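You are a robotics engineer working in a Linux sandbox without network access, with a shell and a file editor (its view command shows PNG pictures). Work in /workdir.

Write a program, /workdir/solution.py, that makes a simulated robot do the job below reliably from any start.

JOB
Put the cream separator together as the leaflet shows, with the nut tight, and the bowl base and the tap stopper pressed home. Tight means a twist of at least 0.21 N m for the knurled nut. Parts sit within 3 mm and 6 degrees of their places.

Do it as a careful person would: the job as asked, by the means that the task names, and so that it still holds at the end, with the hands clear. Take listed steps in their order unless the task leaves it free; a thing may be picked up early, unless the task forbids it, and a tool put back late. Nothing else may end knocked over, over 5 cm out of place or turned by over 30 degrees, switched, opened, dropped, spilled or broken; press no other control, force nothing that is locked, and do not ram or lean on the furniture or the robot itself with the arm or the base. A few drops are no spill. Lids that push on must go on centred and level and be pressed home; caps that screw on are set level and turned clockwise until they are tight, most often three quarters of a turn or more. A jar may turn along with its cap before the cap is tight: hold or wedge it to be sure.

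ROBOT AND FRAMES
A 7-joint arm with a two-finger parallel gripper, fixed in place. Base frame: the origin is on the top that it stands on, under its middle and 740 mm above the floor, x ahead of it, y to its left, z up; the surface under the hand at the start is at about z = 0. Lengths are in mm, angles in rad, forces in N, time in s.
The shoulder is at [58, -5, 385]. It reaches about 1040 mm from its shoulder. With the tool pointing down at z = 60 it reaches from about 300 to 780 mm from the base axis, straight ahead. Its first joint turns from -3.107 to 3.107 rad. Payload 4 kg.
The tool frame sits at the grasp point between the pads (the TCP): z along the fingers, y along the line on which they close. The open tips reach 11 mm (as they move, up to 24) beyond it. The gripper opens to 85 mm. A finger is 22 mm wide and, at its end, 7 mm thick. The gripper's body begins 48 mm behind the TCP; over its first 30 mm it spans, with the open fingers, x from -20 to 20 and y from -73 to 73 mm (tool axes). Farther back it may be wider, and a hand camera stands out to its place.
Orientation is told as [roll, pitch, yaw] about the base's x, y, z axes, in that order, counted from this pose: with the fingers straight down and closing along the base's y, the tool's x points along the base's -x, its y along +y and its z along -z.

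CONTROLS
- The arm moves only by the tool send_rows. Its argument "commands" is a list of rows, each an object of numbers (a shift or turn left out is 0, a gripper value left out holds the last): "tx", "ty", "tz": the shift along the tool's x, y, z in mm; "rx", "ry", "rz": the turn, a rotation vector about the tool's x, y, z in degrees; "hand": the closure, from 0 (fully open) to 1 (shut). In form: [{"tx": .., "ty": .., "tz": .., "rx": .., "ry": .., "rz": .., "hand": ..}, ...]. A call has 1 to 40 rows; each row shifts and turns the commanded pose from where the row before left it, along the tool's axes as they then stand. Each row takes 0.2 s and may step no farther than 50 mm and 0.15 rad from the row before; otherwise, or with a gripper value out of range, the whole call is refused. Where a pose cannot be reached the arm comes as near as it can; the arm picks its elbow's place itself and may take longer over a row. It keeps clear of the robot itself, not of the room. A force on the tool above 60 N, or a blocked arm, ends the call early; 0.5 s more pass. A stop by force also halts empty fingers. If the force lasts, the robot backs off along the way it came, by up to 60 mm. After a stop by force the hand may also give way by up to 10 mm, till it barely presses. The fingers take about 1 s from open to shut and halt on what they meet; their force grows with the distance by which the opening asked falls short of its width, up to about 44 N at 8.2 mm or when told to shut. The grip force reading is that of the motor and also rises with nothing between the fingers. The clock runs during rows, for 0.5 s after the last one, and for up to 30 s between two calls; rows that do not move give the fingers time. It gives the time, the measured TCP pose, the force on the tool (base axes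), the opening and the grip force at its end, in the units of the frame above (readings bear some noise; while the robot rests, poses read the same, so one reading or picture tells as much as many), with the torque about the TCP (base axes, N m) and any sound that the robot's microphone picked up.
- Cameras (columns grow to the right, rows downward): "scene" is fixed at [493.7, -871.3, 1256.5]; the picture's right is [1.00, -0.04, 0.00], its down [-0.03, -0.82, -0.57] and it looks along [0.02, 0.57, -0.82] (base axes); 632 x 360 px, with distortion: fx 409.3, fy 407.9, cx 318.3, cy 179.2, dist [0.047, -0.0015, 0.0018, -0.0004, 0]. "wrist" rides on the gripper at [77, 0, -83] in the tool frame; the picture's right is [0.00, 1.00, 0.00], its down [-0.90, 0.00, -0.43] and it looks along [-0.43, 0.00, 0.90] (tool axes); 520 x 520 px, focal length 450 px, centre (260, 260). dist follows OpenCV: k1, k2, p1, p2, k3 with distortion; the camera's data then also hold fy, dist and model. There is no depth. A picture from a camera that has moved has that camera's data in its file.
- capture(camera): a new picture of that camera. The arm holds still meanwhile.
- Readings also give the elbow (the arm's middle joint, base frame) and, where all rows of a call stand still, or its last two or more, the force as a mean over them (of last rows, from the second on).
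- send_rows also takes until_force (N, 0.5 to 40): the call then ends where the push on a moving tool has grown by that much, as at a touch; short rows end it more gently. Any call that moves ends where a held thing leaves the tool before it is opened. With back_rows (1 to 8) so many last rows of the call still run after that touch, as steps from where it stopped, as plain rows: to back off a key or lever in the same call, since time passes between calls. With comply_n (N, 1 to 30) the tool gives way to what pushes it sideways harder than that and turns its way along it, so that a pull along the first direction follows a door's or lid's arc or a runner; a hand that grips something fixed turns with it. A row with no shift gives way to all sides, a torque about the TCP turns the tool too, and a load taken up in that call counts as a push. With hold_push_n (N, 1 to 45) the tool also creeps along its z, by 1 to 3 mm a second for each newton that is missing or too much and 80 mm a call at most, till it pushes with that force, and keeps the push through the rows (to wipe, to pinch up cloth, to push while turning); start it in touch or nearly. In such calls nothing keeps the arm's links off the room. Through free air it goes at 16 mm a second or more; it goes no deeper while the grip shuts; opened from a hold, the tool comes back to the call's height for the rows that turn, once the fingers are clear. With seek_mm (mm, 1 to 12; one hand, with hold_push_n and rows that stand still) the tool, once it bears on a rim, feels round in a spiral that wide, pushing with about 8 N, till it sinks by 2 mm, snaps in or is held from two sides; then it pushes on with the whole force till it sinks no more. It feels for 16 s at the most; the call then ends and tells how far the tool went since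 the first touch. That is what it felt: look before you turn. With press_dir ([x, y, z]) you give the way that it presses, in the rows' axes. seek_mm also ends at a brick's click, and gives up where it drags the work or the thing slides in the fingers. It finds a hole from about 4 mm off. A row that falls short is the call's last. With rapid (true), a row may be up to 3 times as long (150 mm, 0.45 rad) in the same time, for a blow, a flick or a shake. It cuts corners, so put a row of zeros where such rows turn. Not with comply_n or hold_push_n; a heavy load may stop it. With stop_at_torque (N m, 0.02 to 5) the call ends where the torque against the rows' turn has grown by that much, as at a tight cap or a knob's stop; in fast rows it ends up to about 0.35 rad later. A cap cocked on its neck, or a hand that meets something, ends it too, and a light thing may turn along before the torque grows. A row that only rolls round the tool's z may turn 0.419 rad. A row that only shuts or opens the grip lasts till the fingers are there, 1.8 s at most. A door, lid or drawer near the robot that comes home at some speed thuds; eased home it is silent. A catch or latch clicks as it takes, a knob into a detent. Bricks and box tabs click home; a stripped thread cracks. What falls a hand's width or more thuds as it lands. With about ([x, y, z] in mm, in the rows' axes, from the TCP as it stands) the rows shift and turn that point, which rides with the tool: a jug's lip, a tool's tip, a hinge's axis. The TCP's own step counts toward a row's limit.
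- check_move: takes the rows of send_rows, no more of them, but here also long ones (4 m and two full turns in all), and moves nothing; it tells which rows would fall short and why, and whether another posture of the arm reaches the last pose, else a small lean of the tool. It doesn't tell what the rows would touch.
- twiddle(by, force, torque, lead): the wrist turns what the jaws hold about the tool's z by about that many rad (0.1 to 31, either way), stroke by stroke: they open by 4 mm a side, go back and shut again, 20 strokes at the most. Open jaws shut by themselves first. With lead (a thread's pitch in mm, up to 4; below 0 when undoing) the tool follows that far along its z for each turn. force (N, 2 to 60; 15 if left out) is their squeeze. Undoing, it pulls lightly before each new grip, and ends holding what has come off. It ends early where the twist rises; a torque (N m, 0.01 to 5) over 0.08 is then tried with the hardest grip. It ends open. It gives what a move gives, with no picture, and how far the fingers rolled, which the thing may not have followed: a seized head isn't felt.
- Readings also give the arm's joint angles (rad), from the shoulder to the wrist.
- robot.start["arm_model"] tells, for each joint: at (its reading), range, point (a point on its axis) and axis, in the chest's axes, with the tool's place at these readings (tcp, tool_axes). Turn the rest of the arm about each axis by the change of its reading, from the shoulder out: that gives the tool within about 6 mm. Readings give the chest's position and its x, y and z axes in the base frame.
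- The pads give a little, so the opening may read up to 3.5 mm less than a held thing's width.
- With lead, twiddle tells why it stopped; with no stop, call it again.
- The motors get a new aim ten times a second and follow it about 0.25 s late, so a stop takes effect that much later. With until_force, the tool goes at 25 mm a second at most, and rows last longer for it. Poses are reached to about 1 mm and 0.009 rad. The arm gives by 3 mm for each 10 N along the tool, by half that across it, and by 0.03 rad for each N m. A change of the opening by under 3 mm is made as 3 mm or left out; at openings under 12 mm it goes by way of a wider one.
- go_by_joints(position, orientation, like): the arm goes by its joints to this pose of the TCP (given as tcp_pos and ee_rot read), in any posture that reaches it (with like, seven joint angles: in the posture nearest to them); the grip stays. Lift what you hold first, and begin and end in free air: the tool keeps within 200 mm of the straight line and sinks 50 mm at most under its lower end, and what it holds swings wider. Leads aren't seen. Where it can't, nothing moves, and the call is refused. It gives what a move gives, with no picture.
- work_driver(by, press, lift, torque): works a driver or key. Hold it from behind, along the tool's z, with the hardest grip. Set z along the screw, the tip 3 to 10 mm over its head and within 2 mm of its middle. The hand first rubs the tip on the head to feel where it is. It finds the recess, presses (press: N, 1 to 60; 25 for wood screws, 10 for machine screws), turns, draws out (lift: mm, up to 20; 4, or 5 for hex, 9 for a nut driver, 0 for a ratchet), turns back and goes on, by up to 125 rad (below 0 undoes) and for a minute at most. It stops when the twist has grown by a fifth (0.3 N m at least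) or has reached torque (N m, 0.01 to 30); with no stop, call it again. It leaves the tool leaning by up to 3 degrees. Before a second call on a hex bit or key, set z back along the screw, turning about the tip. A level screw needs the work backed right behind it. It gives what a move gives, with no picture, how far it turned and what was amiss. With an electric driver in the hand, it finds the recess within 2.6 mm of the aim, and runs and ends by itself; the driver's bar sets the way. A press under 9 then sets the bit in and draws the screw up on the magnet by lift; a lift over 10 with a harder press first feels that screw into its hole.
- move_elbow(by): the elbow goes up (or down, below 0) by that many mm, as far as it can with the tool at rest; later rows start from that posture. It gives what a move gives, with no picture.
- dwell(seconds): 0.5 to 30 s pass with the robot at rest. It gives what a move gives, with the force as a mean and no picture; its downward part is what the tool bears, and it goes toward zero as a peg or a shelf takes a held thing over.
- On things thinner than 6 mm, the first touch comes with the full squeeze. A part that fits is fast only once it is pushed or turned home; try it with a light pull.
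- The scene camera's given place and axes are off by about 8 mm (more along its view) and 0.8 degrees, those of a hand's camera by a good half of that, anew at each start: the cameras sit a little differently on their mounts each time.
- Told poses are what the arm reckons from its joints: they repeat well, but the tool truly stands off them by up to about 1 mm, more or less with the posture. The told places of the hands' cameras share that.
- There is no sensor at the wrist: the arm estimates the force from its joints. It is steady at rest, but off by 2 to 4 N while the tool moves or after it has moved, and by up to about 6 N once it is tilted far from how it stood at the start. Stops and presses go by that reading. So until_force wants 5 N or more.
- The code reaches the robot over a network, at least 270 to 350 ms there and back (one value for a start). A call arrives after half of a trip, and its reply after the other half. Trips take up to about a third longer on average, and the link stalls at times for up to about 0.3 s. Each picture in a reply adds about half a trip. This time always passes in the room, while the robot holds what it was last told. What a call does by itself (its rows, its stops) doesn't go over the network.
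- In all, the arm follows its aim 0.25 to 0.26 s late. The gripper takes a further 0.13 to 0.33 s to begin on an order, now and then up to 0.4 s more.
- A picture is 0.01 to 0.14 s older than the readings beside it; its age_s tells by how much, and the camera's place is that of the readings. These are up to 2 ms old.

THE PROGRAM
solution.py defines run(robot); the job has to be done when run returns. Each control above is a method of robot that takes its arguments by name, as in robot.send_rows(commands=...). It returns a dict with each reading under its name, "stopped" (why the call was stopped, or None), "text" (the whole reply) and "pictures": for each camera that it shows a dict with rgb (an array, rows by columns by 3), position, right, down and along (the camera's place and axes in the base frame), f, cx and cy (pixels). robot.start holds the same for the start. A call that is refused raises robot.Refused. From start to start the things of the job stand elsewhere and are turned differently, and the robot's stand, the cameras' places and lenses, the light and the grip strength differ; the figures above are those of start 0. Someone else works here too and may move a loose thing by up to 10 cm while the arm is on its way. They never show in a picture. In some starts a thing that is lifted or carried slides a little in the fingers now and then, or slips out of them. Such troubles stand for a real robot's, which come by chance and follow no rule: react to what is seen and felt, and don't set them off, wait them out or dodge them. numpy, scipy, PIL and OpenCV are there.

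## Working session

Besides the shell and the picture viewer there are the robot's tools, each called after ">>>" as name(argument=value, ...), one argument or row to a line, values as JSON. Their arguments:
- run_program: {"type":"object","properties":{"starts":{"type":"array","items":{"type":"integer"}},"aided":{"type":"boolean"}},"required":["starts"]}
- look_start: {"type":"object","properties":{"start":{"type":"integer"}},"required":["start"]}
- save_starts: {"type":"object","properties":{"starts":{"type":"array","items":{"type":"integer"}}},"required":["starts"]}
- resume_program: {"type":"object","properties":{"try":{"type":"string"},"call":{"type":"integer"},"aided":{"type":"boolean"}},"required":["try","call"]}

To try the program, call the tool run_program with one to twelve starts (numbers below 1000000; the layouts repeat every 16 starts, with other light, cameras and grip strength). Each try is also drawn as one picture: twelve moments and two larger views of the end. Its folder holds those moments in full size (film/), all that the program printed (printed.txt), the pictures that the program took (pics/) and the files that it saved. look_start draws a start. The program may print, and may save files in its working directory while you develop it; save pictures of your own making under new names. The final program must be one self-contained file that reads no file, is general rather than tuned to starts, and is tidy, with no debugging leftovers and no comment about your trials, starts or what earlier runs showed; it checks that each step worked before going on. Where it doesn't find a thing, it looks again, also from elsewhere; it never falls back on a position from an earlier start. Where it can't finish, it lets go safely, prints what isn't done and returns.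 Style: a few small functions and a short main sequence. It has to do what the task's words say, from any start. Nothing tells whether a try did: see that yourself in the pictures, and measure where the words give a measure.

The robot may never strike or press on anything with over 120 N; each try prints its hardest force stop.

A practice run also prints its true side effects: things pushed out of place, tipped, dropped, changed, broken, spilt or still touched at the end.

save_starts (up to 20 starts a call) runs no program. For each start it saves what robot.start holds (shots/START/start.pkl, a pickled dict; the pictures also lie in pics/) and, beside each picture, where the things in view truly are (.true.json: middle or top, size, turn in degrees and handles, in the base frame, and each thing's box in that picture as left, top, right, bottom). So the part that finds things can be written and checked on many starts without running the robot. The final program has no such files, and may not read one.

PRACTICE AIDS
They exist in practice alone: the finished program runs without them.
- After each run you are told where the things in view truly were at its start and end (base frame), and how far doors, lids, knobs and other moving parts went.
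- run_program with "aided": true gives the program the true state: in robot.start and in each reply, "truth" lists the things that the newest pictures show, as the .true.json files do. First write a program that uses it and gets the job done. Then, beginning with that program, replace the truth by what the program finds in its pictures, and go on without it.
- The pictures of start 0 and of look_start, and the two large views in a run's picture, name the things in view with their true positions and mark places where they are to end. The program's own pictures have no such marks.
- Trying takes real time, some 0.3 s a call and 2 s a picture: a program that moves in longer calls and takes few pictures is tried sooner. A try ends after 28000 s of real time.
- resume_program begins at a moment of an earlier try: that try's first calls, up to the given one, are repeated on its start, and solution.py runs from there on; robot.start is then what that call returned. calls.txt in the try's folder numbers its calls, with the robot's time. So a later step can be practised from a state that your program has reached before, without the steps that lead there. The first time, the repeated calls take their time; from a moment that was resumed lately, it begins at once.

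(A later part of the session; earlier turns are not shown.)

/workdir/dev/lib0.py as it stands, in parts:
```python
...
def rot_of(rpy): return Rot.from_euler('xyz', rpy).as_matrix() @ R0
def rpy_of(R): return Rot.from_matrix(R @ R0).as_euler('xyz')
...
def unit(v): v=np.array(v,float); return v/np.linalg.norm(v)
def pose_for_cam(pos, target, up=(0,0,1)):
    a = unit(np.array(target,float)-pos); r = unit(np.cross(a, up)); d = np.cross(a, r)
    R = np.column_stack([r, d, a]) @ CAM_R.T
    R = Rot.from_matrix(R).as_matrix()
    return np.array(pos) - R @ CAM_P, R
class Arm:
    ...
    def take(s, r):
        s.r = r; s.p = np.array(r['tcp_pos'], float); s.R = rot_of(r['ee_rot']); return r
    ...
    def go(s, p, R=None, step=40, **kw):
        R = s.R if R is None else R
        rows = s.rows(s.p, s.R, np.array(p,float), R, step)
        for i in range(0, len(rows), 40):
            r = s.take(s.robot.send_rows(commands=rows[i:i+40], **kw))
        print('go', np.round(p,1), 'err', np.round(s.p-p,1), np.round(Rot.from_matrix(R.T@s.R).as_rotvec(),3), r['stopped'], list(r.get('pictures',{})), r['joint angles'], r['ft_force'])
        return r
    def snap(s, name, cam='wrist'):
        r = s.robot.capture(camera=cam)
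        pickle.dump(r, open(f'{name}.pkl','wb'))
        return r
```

```bash
cd /workdir; cat > dev/kin.py <<'EOF'
class Kin:
    def __init__(s, start):
        m = start['arm_model']
        C = np.array(start['chest axes'], float).T; c = np.array(start['chest position'], float)
        s.q0 = np.array(m['at']); s.lim = np.array(m['range'])
        s.pt = np.array(m['point']) @ C.T + c
        ax = np.array(m['axis']) @ C.T; s.ax = ax/np.linalg.norm(ax,axis=1)[:,None]
        s.tcp = C @ m['tcp'] + c; s.R = Rot.from_matrix(C @ np.array(m['tool_axes']).T).as_matrix()
    def fk(s, q):
        R = np.eye(3); t = np.zeros(3); P=[]; A=[]
        for i in range(7):
            P.append(R@s.pt[i]+t); A.append(R@s.ax[i])
            Ri = cv2.Rodrigues(s.ax[i]*(q[i]-s.q0[i]))[0]
            t = t + R@(s.pt[i]-Ri@s.pt[i]); R = R@Ri
        return R@s.tcp+t, R@s.R, np.array(P), np.array(A)
    def ik(s, p, R, q, iters=60, margin=0.03):
        q = np.array(q,float)
        for _ in range(iters):
            pp,RR,P,A = s.fk(q)
            e = np.r_[(p-pp)/300, cv2.Rodrigues(R@RR.T)[0].ravel()]
            if np.linalg.norm(e)<1e-3: return q
            J = np.vstack([np.cross(A, pp-P).T/300, A.T])
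            free=np.ones(7,bool)
            for k in range(3):
                Jf=J*free
                dq = Jf.T@np.linalg.solve(Jf@Jf.T+1e-3*np.eye(6), e)
                dq *= min(1, 0.3/np.abs(dq).max())
                hit=((q+dq<s.lim[:,0]+margin)|(q+dq>s.lim[:,1]-margin))&free
                if not hit.any(): break
                free&=~hit
            q = np.clip(q+dq, s.lim[:,0]+margin, s.lim[:,1]-margin)
        return None
EOF
cat dev/lib0.py dev/kin.py > tmp/l.py; cat >> tmp/l.py <<'EOF'
st=pickle.load(open('shots/0/start.pkl','rb'))
K=Kin(st)
np.set_printoptions(precision=3,suppress=True,linewidth=200)
print(K.fk(np.zeros(7)))
for s in range(16):
    st2=pickle.load(open(f'shots/{s}/start.pkl','rb')); K2=Kin(st2)
    print(s,K2.fk(np.zeros(7))[0],K2.fk(np.zeros(7))[2][1], st2['joint angles'], K2.fk(np.array(st2['joint angles']))[0]-st2['tcp_pos'])
q0=np.array(st['joint angles'])
for z in (10,30,60,100,200,300):
  for tilt in (0,10,20,30,40,50,60):
    q=np.array([0,0.5,0,1.6,0,1.0,1.57]); ok=[]
    for r in range(500,1200,10):
        R=rot_of([0,-np.radians(tilt),0])
        qq=K.ik(np.array([r,0,z]),R,q)
        if qq is None: break
        q=qq; ok.append(r)
    print(z,tilt,ok[-1] if ok else None,q)
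EOF
python3 tmp/l.py
```

```text
(array([  59.987,    1.377, 1429.438]), array([[-1.,  0.,  0.],
       [-0., -1., -0.],
       [ 0., -0.,  1.]]), array([[  60.   ,    0.024,  256.5  ],
       [  59.995,   -5.389,  384.8  ],
       [  59.991,  -11.71 ,  595.166],
       [  60.027,   -5.339,  805.606],
       [  60.087,    0.992, 1013.963],
       [  60.047,    1.203, 1119.938],
       [  60.021,    1.37 , 1287.338]]), array([[ 0.,  0.,  1.],
       [-0.,  1.,  0.],
       [-0., -0., -1.],
       [-0.,  1.,  0.],
       [-0.,  0., -1.],
       [-0.,  1.,  0.],
       [-0.,  0., -1.]]))
0 [  59.987    1.377 1429.438] [ 59.995  -5.389 384.8  ] [-0.438, 0.405, -0.951, 1.655, 0.344, 1.258, 2.56] [0.282 0.196 0.237]
1 [  59.953    1.264 1429.528] [ 60.003  -5.336 384.9  ] [-0.244, 0.394, 0.407, 1.789, -0.182, 0.995, -2.416] [0.039 0.465 0.026]
2 [  60.073    1.376 1429.57 ] [ 60.112  -5.385 384.9  ] [0.26, 0.578, -0.442, 1.443, 0.255, 1.178, 2.405] [ 0.118  0.073 -0.097]
3 [  59.953    1.482 1429.371] [ 60.042  -5.35  384.8  ] [-0.792, 0.846, -1.656, 1.611, 0.843, 1.607, 2.276] [-0.044  0.332 -0.054]
4 [  59.935    1.311 1429.395] [ 59.939  -5.389 384.8  ] [-0.445, 0.546, 0.288, 1.435, -0.159, 1.185, -2.388] [-0.134 -0.01   0.311]
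5 [  59.986    1.284 1429.607] [ 60.057  -5.452 384.9  ] [-0.803, 0.393, 0.073, 1.836, -0.035, 0.915, -2.248] [-0.092  0.151 -0.387]
6 [  60.103    1.327 1429.284] [ 60.142  -5.342 384.7  ] [-0.471, 0.428, 0.269, 1.663, -0.127, 1.066, -2.363] [ 0.318 -0.241 -0.646]
7 [  59.776    1.424 1429.505] [ 59.755  -5.336 384.8  ] [-0.922, 0.518, 0.065, 1.597, -0.037, 1.028, -2.143] [-0.504  0.097  0.193]
8 [  59.792    1.204 1429.404] [ 59.934  -5.461 384.8  ] [0.541, 0.485, -0.178, 1.374, 0.087, 1.292, 2.421] [-0.498 -0.693  0.073]
9 [  59.754    1.433 1429.356] [ 59.765  -5.258 384.7  ] [-0.949, 0.307, 0.063, 1.602, -0.019, 1.232, -2.126] [-0.11   0.172 -0.14 ]
10 [  60.17     1.315 1429.366] [ 60.021  -5.413 384.7  ] [-0.208, 0.538, -0.852, 1.449, 0.407, 1.339, 2.475] [-0.46  -0.033 -0.235]
11 [  59.772    1.397 1429.358] [ 59.997  -5.25  384.8  ] [-0.784, 0.288, 0.072, 1.906, -0.026, 0.949, -2.272] [ 0.091  0.558 -0.113]
12 [  60.156    1.537 1429.338] [ 60.153  -5.229 384.7  ] [0.564, 0.496, -0.187, 1.389, 0.093, 1.265, 2.388] [ 0.275  0.623 -0.616]
13 [  59.878    1.422 1429.415] [ 59.917  -5.289 384.8  ] [0.202, 0.621, 0.752, 1.597, -0.461, 1.11, -2.475] [-0.199  0.368  0.071]
14 [  59.759    1.436 1429.432] [ 59.873  -5.229 384.8  ] [-0.993, 0.552, 0.183, 1.4, -0.101, 1.197, -1.955] [-0.045  0.201  0.284]
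15 [  60.074    1.192 1429.528] [ 60.019  -5.41  384.8  ] [-0.534, 0.759, -1.035, 1.545, 0.679, 1.229, 2.532] [-0.465 -0.06  -0.377]
10 0 780 [-0.086  1.546 -0.604  0.356  0.629  1.304  3.02 ]
10 10 840 [-0.074  1.62  -0.913  0.232  0.956  1.208  3.024]
10 20 890 [-0.073  1.627 -0.808  0.244  0.876  1.001  3.017]
10 30 930 [-0.103  1.626 -0.779  0.347  0.934  0.757  2.931]
10 40 980 [ 0.059  1.71   0.966  0.146  2.086 -0.654  0.103]
10 50 1010 [-0.029  1.802 -0.937  0.097  1.059  0.412  3.016]
10 60 1020 [-0.015  1.746 -0.089  0.315  0.5    0.038  2.732]
30 0 790 [-0.069  1.63  -1.325  0.192  1.34   1.466  3.023]
30 10 840 [-0.079  1.574 -0.812  0.266  0.852  1.212  3.02 ]
30 20 890 [-0.072  1.571 -0.637  0.286  0.699  0.994  3.023]
30 30 940 [-0.065  1.638 -0.807  0.218  0.895  0.833  3.015]
30 40 980 [ 0.092  1.655  0.931  0.249  2.059 -0.649  0.181]
30 50 1010 [-0.04   1.7   -0.386  0.235  0.527  0.355  2.995]
30 60 1030 [-0.02   1.751 -0.171  0.237  0.374  0.111  2.941]
60 0 790 [-0.076  1.559 -1.041  0.223  1.05   1.47   3.024]
60 10 840 [-0.08   1.514 -0.708  0.294  0.74   1.231  3.023]
60 20 890 [-0.075  1.511 -0.573  0.324  0.628  1.012  3.022]
60 30 940 [-0.081  1.578 -0.787  0.277  0.886  0.85   2.988]
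60 40 980 [-0.062  1.587 -0.5    0.302  0.621  0.597  2.993]
60 50 None [0.   0.5  0.   1.6  0.   1.   1.57]
60 60 None [0.   0.5  0.   1.6  0.   1.   1.57]
100 0 790 [-0.076  1.511 -1.11   0.216  1.108  1.533  3.023]
100 10 840 [-0.082  1.459 -0.724  0.298  0.745  1.284  3.022]
100 20 890 [-0.077  1.451 -0.571  0.337  0.616  1.06   3.022]
100 30 940 [-0.09   1.51  -0.765  0.312  0.858  0.888  2.979]
100 40 None [0.   0.5  0.   1.6  0.   1.   1.57]
100 50 None [0.   0.5  0.   1.6  0.   1.   1.57]
100 60 None [0.   0.5  0.   1.6  0.   1.   1.57]
200 0 780 [-0.075  1.38  -1.167  0.209  1.138  1.676  3.023]
200 10 830 [-0.086  1.32  -0.736  0.302  0.729  1.42   3.024]
200 20 880 [-0.084  1.298 -0.556  0.37   0.575  1.179  3.023]
200 30 940 [-0.071  1.406 -0.864  0.228  0.907  1.065  3.024]
200 40 None [0.   0.5  0.   1.6  0.   1.   1.57]
200 50 None [0.   0.5  0.   1.6  0.   1.   1.57]
200 60 None [0.   0.5  0.   1.6  0.   1.   1.57]
300 0 750 [-0.091  1.168 -0.733  0.31   0.674  1.736  3.024]
300 10 810 [-0.081  1.235 -1.088  0.222  1.053  1.624  3.023]
300 20 860 [-0.09   1.177 -0.653  0.339  0.641  1.342  3.024]
300 30 920 [-0.08   1.254 -0.824  0.257  0.84   1.187  3.024]
300 40 970 [-0.083  1.285 -0.774  0.282  0.827  0.957  3.003]
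300 50 None [0.   0.5  0.   1.6  0.   1.   1.57]
300 60 None [0.   0.5  0.   1.6  0.   1.   1.57]
```

```bash
cd /workdir; cat dev/lib0.py dev/kin.py > solution.py; cat >> solution.py <<'EOF'
def run(robot):
    print([a for a in dir(robot) if not a.startswith('_')])
    A = Arm(robot); K=Kin(robot.start)
    n = unit([0.74,-0.67,0.9]); c = np.array([250,190,130.]); e = unit([0.67,0.74,0])
    k=0
    for dist,off,dz in ((430,0,0),(260,-110,50),(260,0,50),(260,110,50),(260,110,-50),(260,0,-50),(260,-110,-50)):
        cc=c+e*off+np.array([-0.25,0.22,0.94])*dz
        p,R = pose_for_cam(cc+n*dist, cc)
        q=K.ik(p,R,[0,0.4,0,1.5,0,1.6,0.5])
        print(p,q)
        t=time.time()
        if k==0:
            A.go(A.p+[0,-100,60])
            r=robot.go_by_joints(position=list(p), orientation=list(rpy_of(R)), like=list(q))
            A.take(r); print(r['text'], time.time()-t)
        else: 
            r=A.go(p,R)
        r=A.snap(f'leaf{k}'); print(r['text'], r.keys()); k+=1
EOF
```

```text
(no output)
```

>>> run_program(
  starts=[0],
)

```text
start 0: the program crashed; ended at 2 s after 1 calls; force stops 0; side effects: none; picture: runs/004_start0/film.png
truly, at the start (base frame, mm): sealing ring middle [333.0, -416.0, 20.0], turned 48.0 degrees; milk distributor middle [424.0, 105.0, 28.0], turned 39.0 degrees; bowl disc middle [389.0, -361.0, 27.0], turned 48.0 degrees; bowl disc middle [441.0, -303.0, 27.0], turned 48.0 degrees; bowl disc middle [493.0, -245.0, 27.0], turned 48.0 degrees; bowl disc middle [546.0, -187.0, 27.0], turned 48.0 degrees; bowl disc middle [333.0, -311.0, 27.0], turned 48.0 degrees; bowl disc middle [385.0, -253.0, 27.0], turned 48.0 degrees; bowl disc middle [437.0, -195.0, 27.0], turned 48.0 degrees; top disc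 middle [489.0, -137.0, 31.0], turned 48.0 degrees; bowl hood middle [584.0, -52.0, 34.0], turned 51.0 degrees; milk spout middle [567.0, 176.0, 21.0], turned -72.0 degrees; cream spout middle [765.0, 391.0, 23.0], turned 140.0 degrees; float chamber middle [381.0, -66.0, 19.0], turned 47.0 degrees; float middle [901.0, 200.0, 12.0], turned 141.0 degrees; milk tank middle [244.0, -152.0, 37.0], turned 47.0 degrees
truly, at the end (base frame, mm): sealing ring middle [333.0, -416.0, 20.0], turned 48.0 degrees; milk distributor middle [424.0, 105.0, 28.0], turned 39.0 degrees; bowl disc middle [389.0, -361.0, 27.0], turned 48.0 degrees; bowl disc middle [441.0, -303.0, 27.0], turned 48.0 degrees; bowl disc middle [493.0, -245.0, 27.0], turned 48.0 degrees; bowl disc middle [546.0, -187.0, 27.0], turned 48.0 degrees; bowl disc middle [333.0, -311.0, 27.0], turned 48.0 degrees; bowl disc middle [385.0, -253.0, 27.0], turned 48.0 degrees; bowl disc middle [437.0, -195.0, 27.0], turned 48.0 degrees; top disc middle [489.0, -137.0, 31.0], turned 48.0 degrees; bowl hood middle [584.0, -52.0, 34.0], turned 51.0 degrees; milk spout middle [567.0, 176.0, 21.0], turned -72.0 degrees; cream spout middle [765.0, 391.0, 23.0], turned 140.0 degrees; float chamber middle [381.0, -66.0, 19.0], turned 47.0 degrees; float middle [901.0, 200.0, 12.0], turned 141.0 degrees; milk tank middle [244.0, -152.0, 37.0], turned 47.0 degrees
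['Refused', 'start']
[443.7396667   14.58705853 320.70990988] None
go [450.   -5.2 429.9] err [ 0.1 -0.5 -0.3] [-0.002  0.    -0.   ] None [] [-0.733, 0.326, -0.977, 1.543, 0.271, 1.415, 2.88] [-1.3, 1.6, -1.9]
Traceback (most recent call last):
  File "solution.py", line 84, in run
    r=robot.go_by_joints(position=list(p), orientation=list(rpy_of(R)), like=list(q))
                                                                             ~~~~^^^
TypeError: 'NoneType' object is not iterable
```

```bash
cd /workdir; cat dev/lib0.py dev/kin.py > tmp/l.py; cat >> tmp/l.py <<'EOF'
st=pickle.load(open('shots/0/start.pkl','rb'))
K=Kin(st)
np.set_printoptions(precision=3,suppress=True,linewidth=200)
c = np.array([250,190,130.]); e = unit([0.67,0.74,0])
rng=np.random.default_rng(0)
for el in (0.6,0.9,1.2):
  n = unit([0.74,-0.67,el])
  for dist,off,dz in ((430,0,0),(260,-110,50),(260,0,50),(260,110,50),(260,110,-50),(260,0,-50),(260,-110,-50)):
    cc=c+e*off+np.array([-0.25,0.22,0.94])*dz
    p,R = pose_for_cam(cc+n*dist, cc)
    sols=[]
    for k in range(10):
        q=K.ik(p,R,np.array([0,0.4,0,1.5,0,1.6,0.5])+rng.normal(size=7)*0.7*(k>0))
        if q is not None: sols.append(q)
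    print(el,p,len(sols),sols[0] if sols else None)
EOF
python3 tmp/l.py
```

```text
0.6 [467.207  -6.66  267.189] 0 None
0.6 [272.866  20.591 226.612] 9 [-0.66   1.216 -0.404  1.672 -0.173  1.68   2.719]
0.6 [346.695 102.134 226.612] 6 [-0.49   1.279 -0.499  1.493 -0.311  1.695  2.563]
0.6 [420.525 183.677 226.612] 5 [-0.315  1.37  -0.578  1.217 -0.408  1.749  2.392]
0.6 [445.525 161.677 132.612] 9 [-0.299  1.601 -0.577  0.939 -0.303  1.838  2.416]
0.6 [371.695  80.134 132.612] 7 [-0.49   1.511 -0.499  1.243 -0.201  1.745  2.574]
0.6 [297.866  -1.409 132.612] 9 [-0.665  1.453 -0.408  1.427 -0.076  1.709  2.715]
0.9 [443.74   14.587 320.71 ] 0 None
0.9 [263.813  28.787 253.876] 9 [-0.64   0.995 -0.389  1.809 -0.194  1.568  2.735]
0.9 [337.643 110.33  253.876] 10 [-0.472  1.069 -0.487  1.627 -0.32   1.576  2.56 ]
0.9 [411.472 191.873 253.876] 9 [-0.303  1.173 -0.562  1.355 -0.393  1.62   2.379]
0.9 [436.472 169.873 159.876] 9 [-0.311  1.393 -0.565  1.17  -0.273  1.636  2.414]
0.9 [362.643  88.33  159.876] 10 [-0.487  1.303 -0.489  1.449 -0.198  1.557  2.573]
0.9 [288.813   6.787 159.876] 10 [-0.656  1.239 -0.396  1.629 -0.088  1.526  2.726]
1.2 [421.576  34.655 356.063] 9 [-0.495  0.94  -0.47   1.239 -0.305  1.956  2.44 ]
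1.2 [254.653  37.081 272.372] 10 [-0.617  0.825 -0.375  1.907 -0.216  1.492  2.744]
1.2 [328.483 118.624 272.372] 10 [-0.449  0.911 -0.481  1.721 -0.331  1.492  2.549]
1.2 [402.312 200.167 272.372] 10 [-0.282  1.028 -0.556  1.45  -0.384  1.528  2.355]
1.2 [427.312 178.167 178.372] 9 [-0.302  1.244 -0.558  1.32  -0.26   1.496  2.397]
1.2 [353.483  96.624 178.372] 10 [-0.474  1.148 -0.487  1.592 -0.203  1.423  2.563]
1.2 [279.653  15.081 178.372] 10 [-0.643  1.079 -0.39   1.774 -0.104  1.393  2.73 ]
```

```bash
cd /workdir; cat dev/lib0.py dev/kin.py > solution.py; cat >> solution.py <<'EOF'
def run(robot):
    A = Arm(robot); K=Kin(robot.start)
    n = unit([0.74,-0.67,0.7]); c = np.array([250,190,130.]); e = unit([0.67,0.74,0])
    k=0
    for dist,off,dz in ((450,0,0),(260,-110,50),(260,0,50),(260,110,50),(260,110,-30),(260,0,-30),(260,-110,-30)):
        cc=c+e*off+np.array([-0.25,0.22,0.94])*dz
        p,R = pose_for_cam(cc+n*dist, cc, (0,0,-1))
        q=K.ik(p,R,[0,0.4,0,1.5,0,1.6,0.5])
        print(p,q)
        t=time.time()
        if k==0:
            A.go(A.p+[0,-100,0])
            r=robot.go_by_joints(position=list(p), orientation=list(rpy_of(R)), like=list(q))
            A.take(r); print(r['text'], time.time()-t)
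        else: 
            r=A.go(p,R)
        r=A.snap(f'leaf{k}'); k+=1
    print(r['text'], r.keys())
EOF
cat dev/lib0.py dev/kin.py > tmp/l.py; cat >> tmp/l.py <<'EOF'
K=Kin(pickle.load(open('shots/0/start.pkl','rb')))
n = unit([0.74,-0.67,0.7]); c = np.array([250,190,130.]); e = unit([0.67,0.74,0])
for dist,off,dz in ((450,0,0),(260,-110,50),(260,0,50),(260,110,50),(260,110,-30),(260,0,-30),(260,-110,-30)):
        cc=c+e*off+np.array([-0.25,0.22,0.94])*dz
        p,R = pose_for_cam(cc+n*dist, cc, (0,0,-1))
        print(p,rpy_of(R),K.ik(p,R,[0,0.4,0,1.5,0,1.6,0.5]))
EOF
python3 tmp/l.py
```

```text
[443.26098484  15.02045967 353.56162537] [ 2.22044605e-16 -5.10446433e-01  2.40579915e+00] [-0.01614525  0.53582531  0.25792713  1.44968728 -0.35277302  1.64129617
 -0.40661498]
[241.61214023  48.88856051 291.47558343] [-2.22044605e-16 -5.10446433e-01  2.40579915e+00] [-0.00266534  0.21090858  0.21060655  2.20593345 -0.30901704  1.20176619
 -0.33574633]
[315.44145478 130.43138554 291.47558343] [-2.22044605e-16 -5.10446433e-01  2.40579915e+00] [ 0.18776312  0.34543666  0.14553944  1.99905714 -0.42712431  1.21585879
 -0.54251097]
[389.27076933 211.97421056 291.47558343] [-2.22044605e-16 -5.10446433e-01  2.40579915e+00] [ 0.32756993  0.50768014  0.12527429  1.71789402 -0.4904811   1.27795895
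 -0.71478498]
[409.27076933 194.37421056 216.27558343] [-2.22044605e-16 -5.10446433e-01  2.40579915e+00] [ 0.274231    0.65795831  0.11932899  1.74237894 -0.5179749   1.14011164
 -0.58921804]
[335.44145478 112.83138554 216.27558343] [-2.22044605e-16 -5.10446433e-01  2.40579915e+00] [ 0.12694018  0.53011135  0.13901218  2.02620467 -0.4696692   1.04224166
 -0.3961544 ]
[261.61214023  31.28856051 216.27558343] [-2.22044605e-16 -5.10446433e-01  2.40579915e+00] [-0.06814163  0.43699051  0.20318272  2.23759136 -0.37084139  0.97804964
 -0.17660673]
```

>>> run_program(
  starts=[0],
)

```text
start 0: the program ran to its end; ended at 26 s after 15 calls; force stops 0; side effects: none; picture: runs/005_start0/film.png
truly, at the start (base frame, mm): sealing ring middle [333.0, -416.0, 20.0], turned 48.0 degrees; milk distributor middle [424.0, 105.0, 28.0], turned 39.0 degrees; bowl disc middle [389.0, -361.0, 27.0], turned 48.0 degrees; bowl disc middle [441.0, -303.0, 27.0], turned 48.0 degrees; bowl disc middle [493.0, -245.0, 27.0], turned 48.0 degrees; bowl disc middle [546.0, -187.0, 27.0], turned 48.0 degrees; bowl disc middle [333.0, -311.0, 27.0], turned 48.0 degrees; bowl disc middle [385.0, -253.0, 27.0], turned 48.0 degrees; bowl disc middle [437.0, -195.0, 27.0], turned 48.0 degrees; top disc middle [489.0, -137.0, 31.0], turned 48.0 degrees; bowl hood middle [584.0, -52.0, 34.0], turned 51.0 degrees; milk spout middle [567.0, 176.0, 21.0], turned -72.0 degrees; cream spout middle [765.0, 391.0, 23.0], turned 140.0 degrees; float chamber middle [381.0, -66.0, 19.0], turned 47.0 degrees; float middle [901.0, 200.0, 12.0], turned 141.0 degrees; milk tank middle [244.0, -152.0, 37.0], turned 47.0 degrees
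truly, at the end (base frame, mm): sealing ring middle [333.0, -416.0, 20.0], turned 48.0 degrees; milk distributor middle [424.0, 105.0, 28.0], turned 39.0 degrees; bowl disc middle [389.0, -361.0, 27.0], turned 48.0 degrees; bowl disc middle [441.0, -303.0, 27.0], turned 48.0 degrees; bowl disc middle [493.0, -245.0, 27.0], turned 48.0 degrees; bowl disc middle [546.0, -187.0, 27.0], turned 48.0 degrees; bowl disc middle [333.0, -311.0, 27.0], turned 48.0 degrees; bowl disc middle [385.0, -253.0, 27.0], turned 48.0 degrees; bowl disc middle [437.0, -195.0, 27.0], turned 48.0 degrees; top disc middle [489.0, -137.0, 31.0], turned 48.0 degrees; bowl hood middle [584.0, -52.0, 34.0], turned 51.0 degrees; milk spout middle [567.0, 176.0, 21.0], turned -72.0 degrees; cream spout middle [765.0, 391.0, 23.0], turned 140.0 degrees; float chamber middle [381.0, -66.0, 19.0], turned 47.0 degrees; float middle [901.0, 200.0, 12.0], turned 141.0 degrees; milk tank middle [244.0, -152.0, 37.0], turned 47.0 degrees
[443.26098484  15.02045967 353.56162537] [-0.01614525  0.53582531  0.25792713  1.44968728 -0.35277302  1.64129617
 -0.40661498]
go [450.   -5.2 369.9] err [-0.5 -0.3 -0.4] [-0.005  0.    -0.002] None [] [-0.719, 0.377, -0.96, 1.691, 0.319, 1.241, 2.831] [-1.2, 1.7, -1.4]
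clock: 11.6
tcp_pos: [443.2, 14.8, 353.4]
ee_rot: [-0.003, -0.511, 2.405]
ft_force: [0.0, -0.4, -0.4]
moment: [0.03, 0.09, 0.04]
gripper_width: 85.0
grip_force: 0.0
joint angles: [-0.024, 0.536, 0.248, 1.45, -0.353, 1.639, -0.408]
elbow: [276.1, -11.0, 746.0]
chest position: [0.0, 0.0, 384.8]
chest axes: [[1.0, 0.0, 0.0], [0.0, 1.0, 0.0], [0.0, 0.0, 1.0]] 7.531657695770264
[241.61214023  48.88856051 291.47558343] [-0.00266534  0.21090858  0.21060655  2.20593345 -0.30901704  1.20176619
 -0.33574633]
go [241.6  48.9 291.5] err [-0.9 -0.4  0.9] [0.001 0.002 0.002] None [] [0.016, 0.206, 0.232, 2.208, -0.309, 1.204, -0.335] [-1.1, 0.0, -0.2]
[315.44145478 130.43138554 291.47558343] [ 0.18776312  0.34543666  0.14553944  1.99905714 -0.42712431  1.21585879
 -0.54251097]
go [315.4 130.4 291.5] err [ 0.5 -0.3 -1.1] [-0.004  0.    -0.004] None [] [0.182, 0.349, 0.134, 1.997, -0.421, 1.213, -0.545] [-0.8, 1.2, 0.4]
[389.27076933 211.97421056 291.47558343] [ 0.32756993  0.50768014  0.12527429  1.71789402 -0.4904811   1.27795895
 -0.71478498]
go [389.3 212.  291.5] err [-0.5  0.7  0. ] [-0.003 -0.003  0.001] None [] [0.304, 0.51, 0.089, 1.714, -0.476, 1.274, -0.731] [-1.1, -0.3, 0.9]
[409.27076933 194.37421056 216.27558343] [ 0.274231    0.65795831  0.11932899  1.74237894 -0.5179749   1.14011164
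 -0.58921804]
go [409.3 194.4 216.3] err [0.  0.3 0.1] [ 0.002 -0.003  0.001] None [] [0.25, 0.658, 0.084, 1.742, -0.503, 1.131, -0.604] [0.2, -0.4, 0.3]
[335.44145478 112.83138554 216.27558343] [ 0.12694018  0.53011135  0.13901218  2.02620467 -0.4696692   1.04224166
 -0.3961544 ]
go [335.4 112.8 216.3] err [ 0.6 -0.3  0.5] [0.001 0.002 0.002] None [] [0.108, 0.527, 0.113, 2.025, -0.457, 1.037, -0.414] [-0.1, 0.8, 0.4]
[261.61214023  31.28856051 216.27558343] [-0.06814163  0.43699051  0.20318272  2.23759136 -0.37084139  0.97804964
 -0.17660673]
go [261.6  31.3 216.3] err [-0.2 -0.4  0.1] [ 0.002  0.    -0.005] None [] [-0.086, 0.436, 0.182, 2.238, -0.363, 0.974, -0.18] [0.0, 0.8, -0.4]
taken dict_keys(['stopped', 'text', 'taken', 'pictures'])
```

```bash
cd /workdir; ls runs/005_start0 runs/005_start0/*/; cat runs/005_start0/calls.txt | cut -c1-300; python3 -c "
import pickle,cv2,numpy as np
for k in range(7):
    r=pickle.load(open(f'runs/005_start0/leaf{k}.pkl','rb'))
    im=r['pictures']['wrist']['rgb'][::-1,::-1,::-1]
    cv2.imwrite(f'tmp/leaf{k}.png',cv2.resize(im,None,fx=2.4,fy=2.4,interpolation=cv2.INTER_CUBIC))
print({a:b for a,b in r['pictures']['wrist'].items() if a!='rgb'})
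"
```

```text
runs/005_start0:
calls.txt
film
film.png
leaf0.pkl
leaf1.pkl
leaf2.pkl
leaf3.pkl
leaf4.pkl
leaf5.pkl
leaf6.pkl
pics
printed.txt
solution.py

runs/005_start0/film/:
00_0s.png
01_0s.png
02_12s.png
03_12s.png
04_12s.png
05_17s.png
06_17s.png
07_23s.png
08_23s.png
09_23s.png
10_26s.png
11_26s.png

runs/005_start0/pics/:
000_scene.json
000_scene.png
000_wrist.json
000_wrist.png
004_wrist.json
004_wrist.png
006_wrist.json
006_wrist.png
009_wrist.json
009_wrist.png
011_wrist.json
011_wrist.png
013_wrist.json
013_wrist.png
016_wrist.json
016_wrist.png
018_wrist.json
018_wrist.png
1 1.3 s send_rows
2 11.6 s go_by_joints
3 11.9 s capture
4 14.2 s send_rows
5 14.5 s capture
6 16.8 s send_rows
7 17.1 s capture
8 18.7 s send_rows
9 19.0 s capture
10 21.3 s send_rows
11 21.6 s capture
12 23.3 s send_rows
13 23.7 s capture
14 25.4 s send_rows
15 25.7 s capture
{'position': array([341.3, -40.9, 251.4]), 'right': array([-0.666 , -0.7459, -0.0034]), 'down': array([-0.4329,  0.3828,  0.8161]), 'along': array([-0.6075,  0.5451, -0.5779]), 'f': 449.7, 'cx': 260.0, 'cy': 260.0, 'age_s': 0.091}
```

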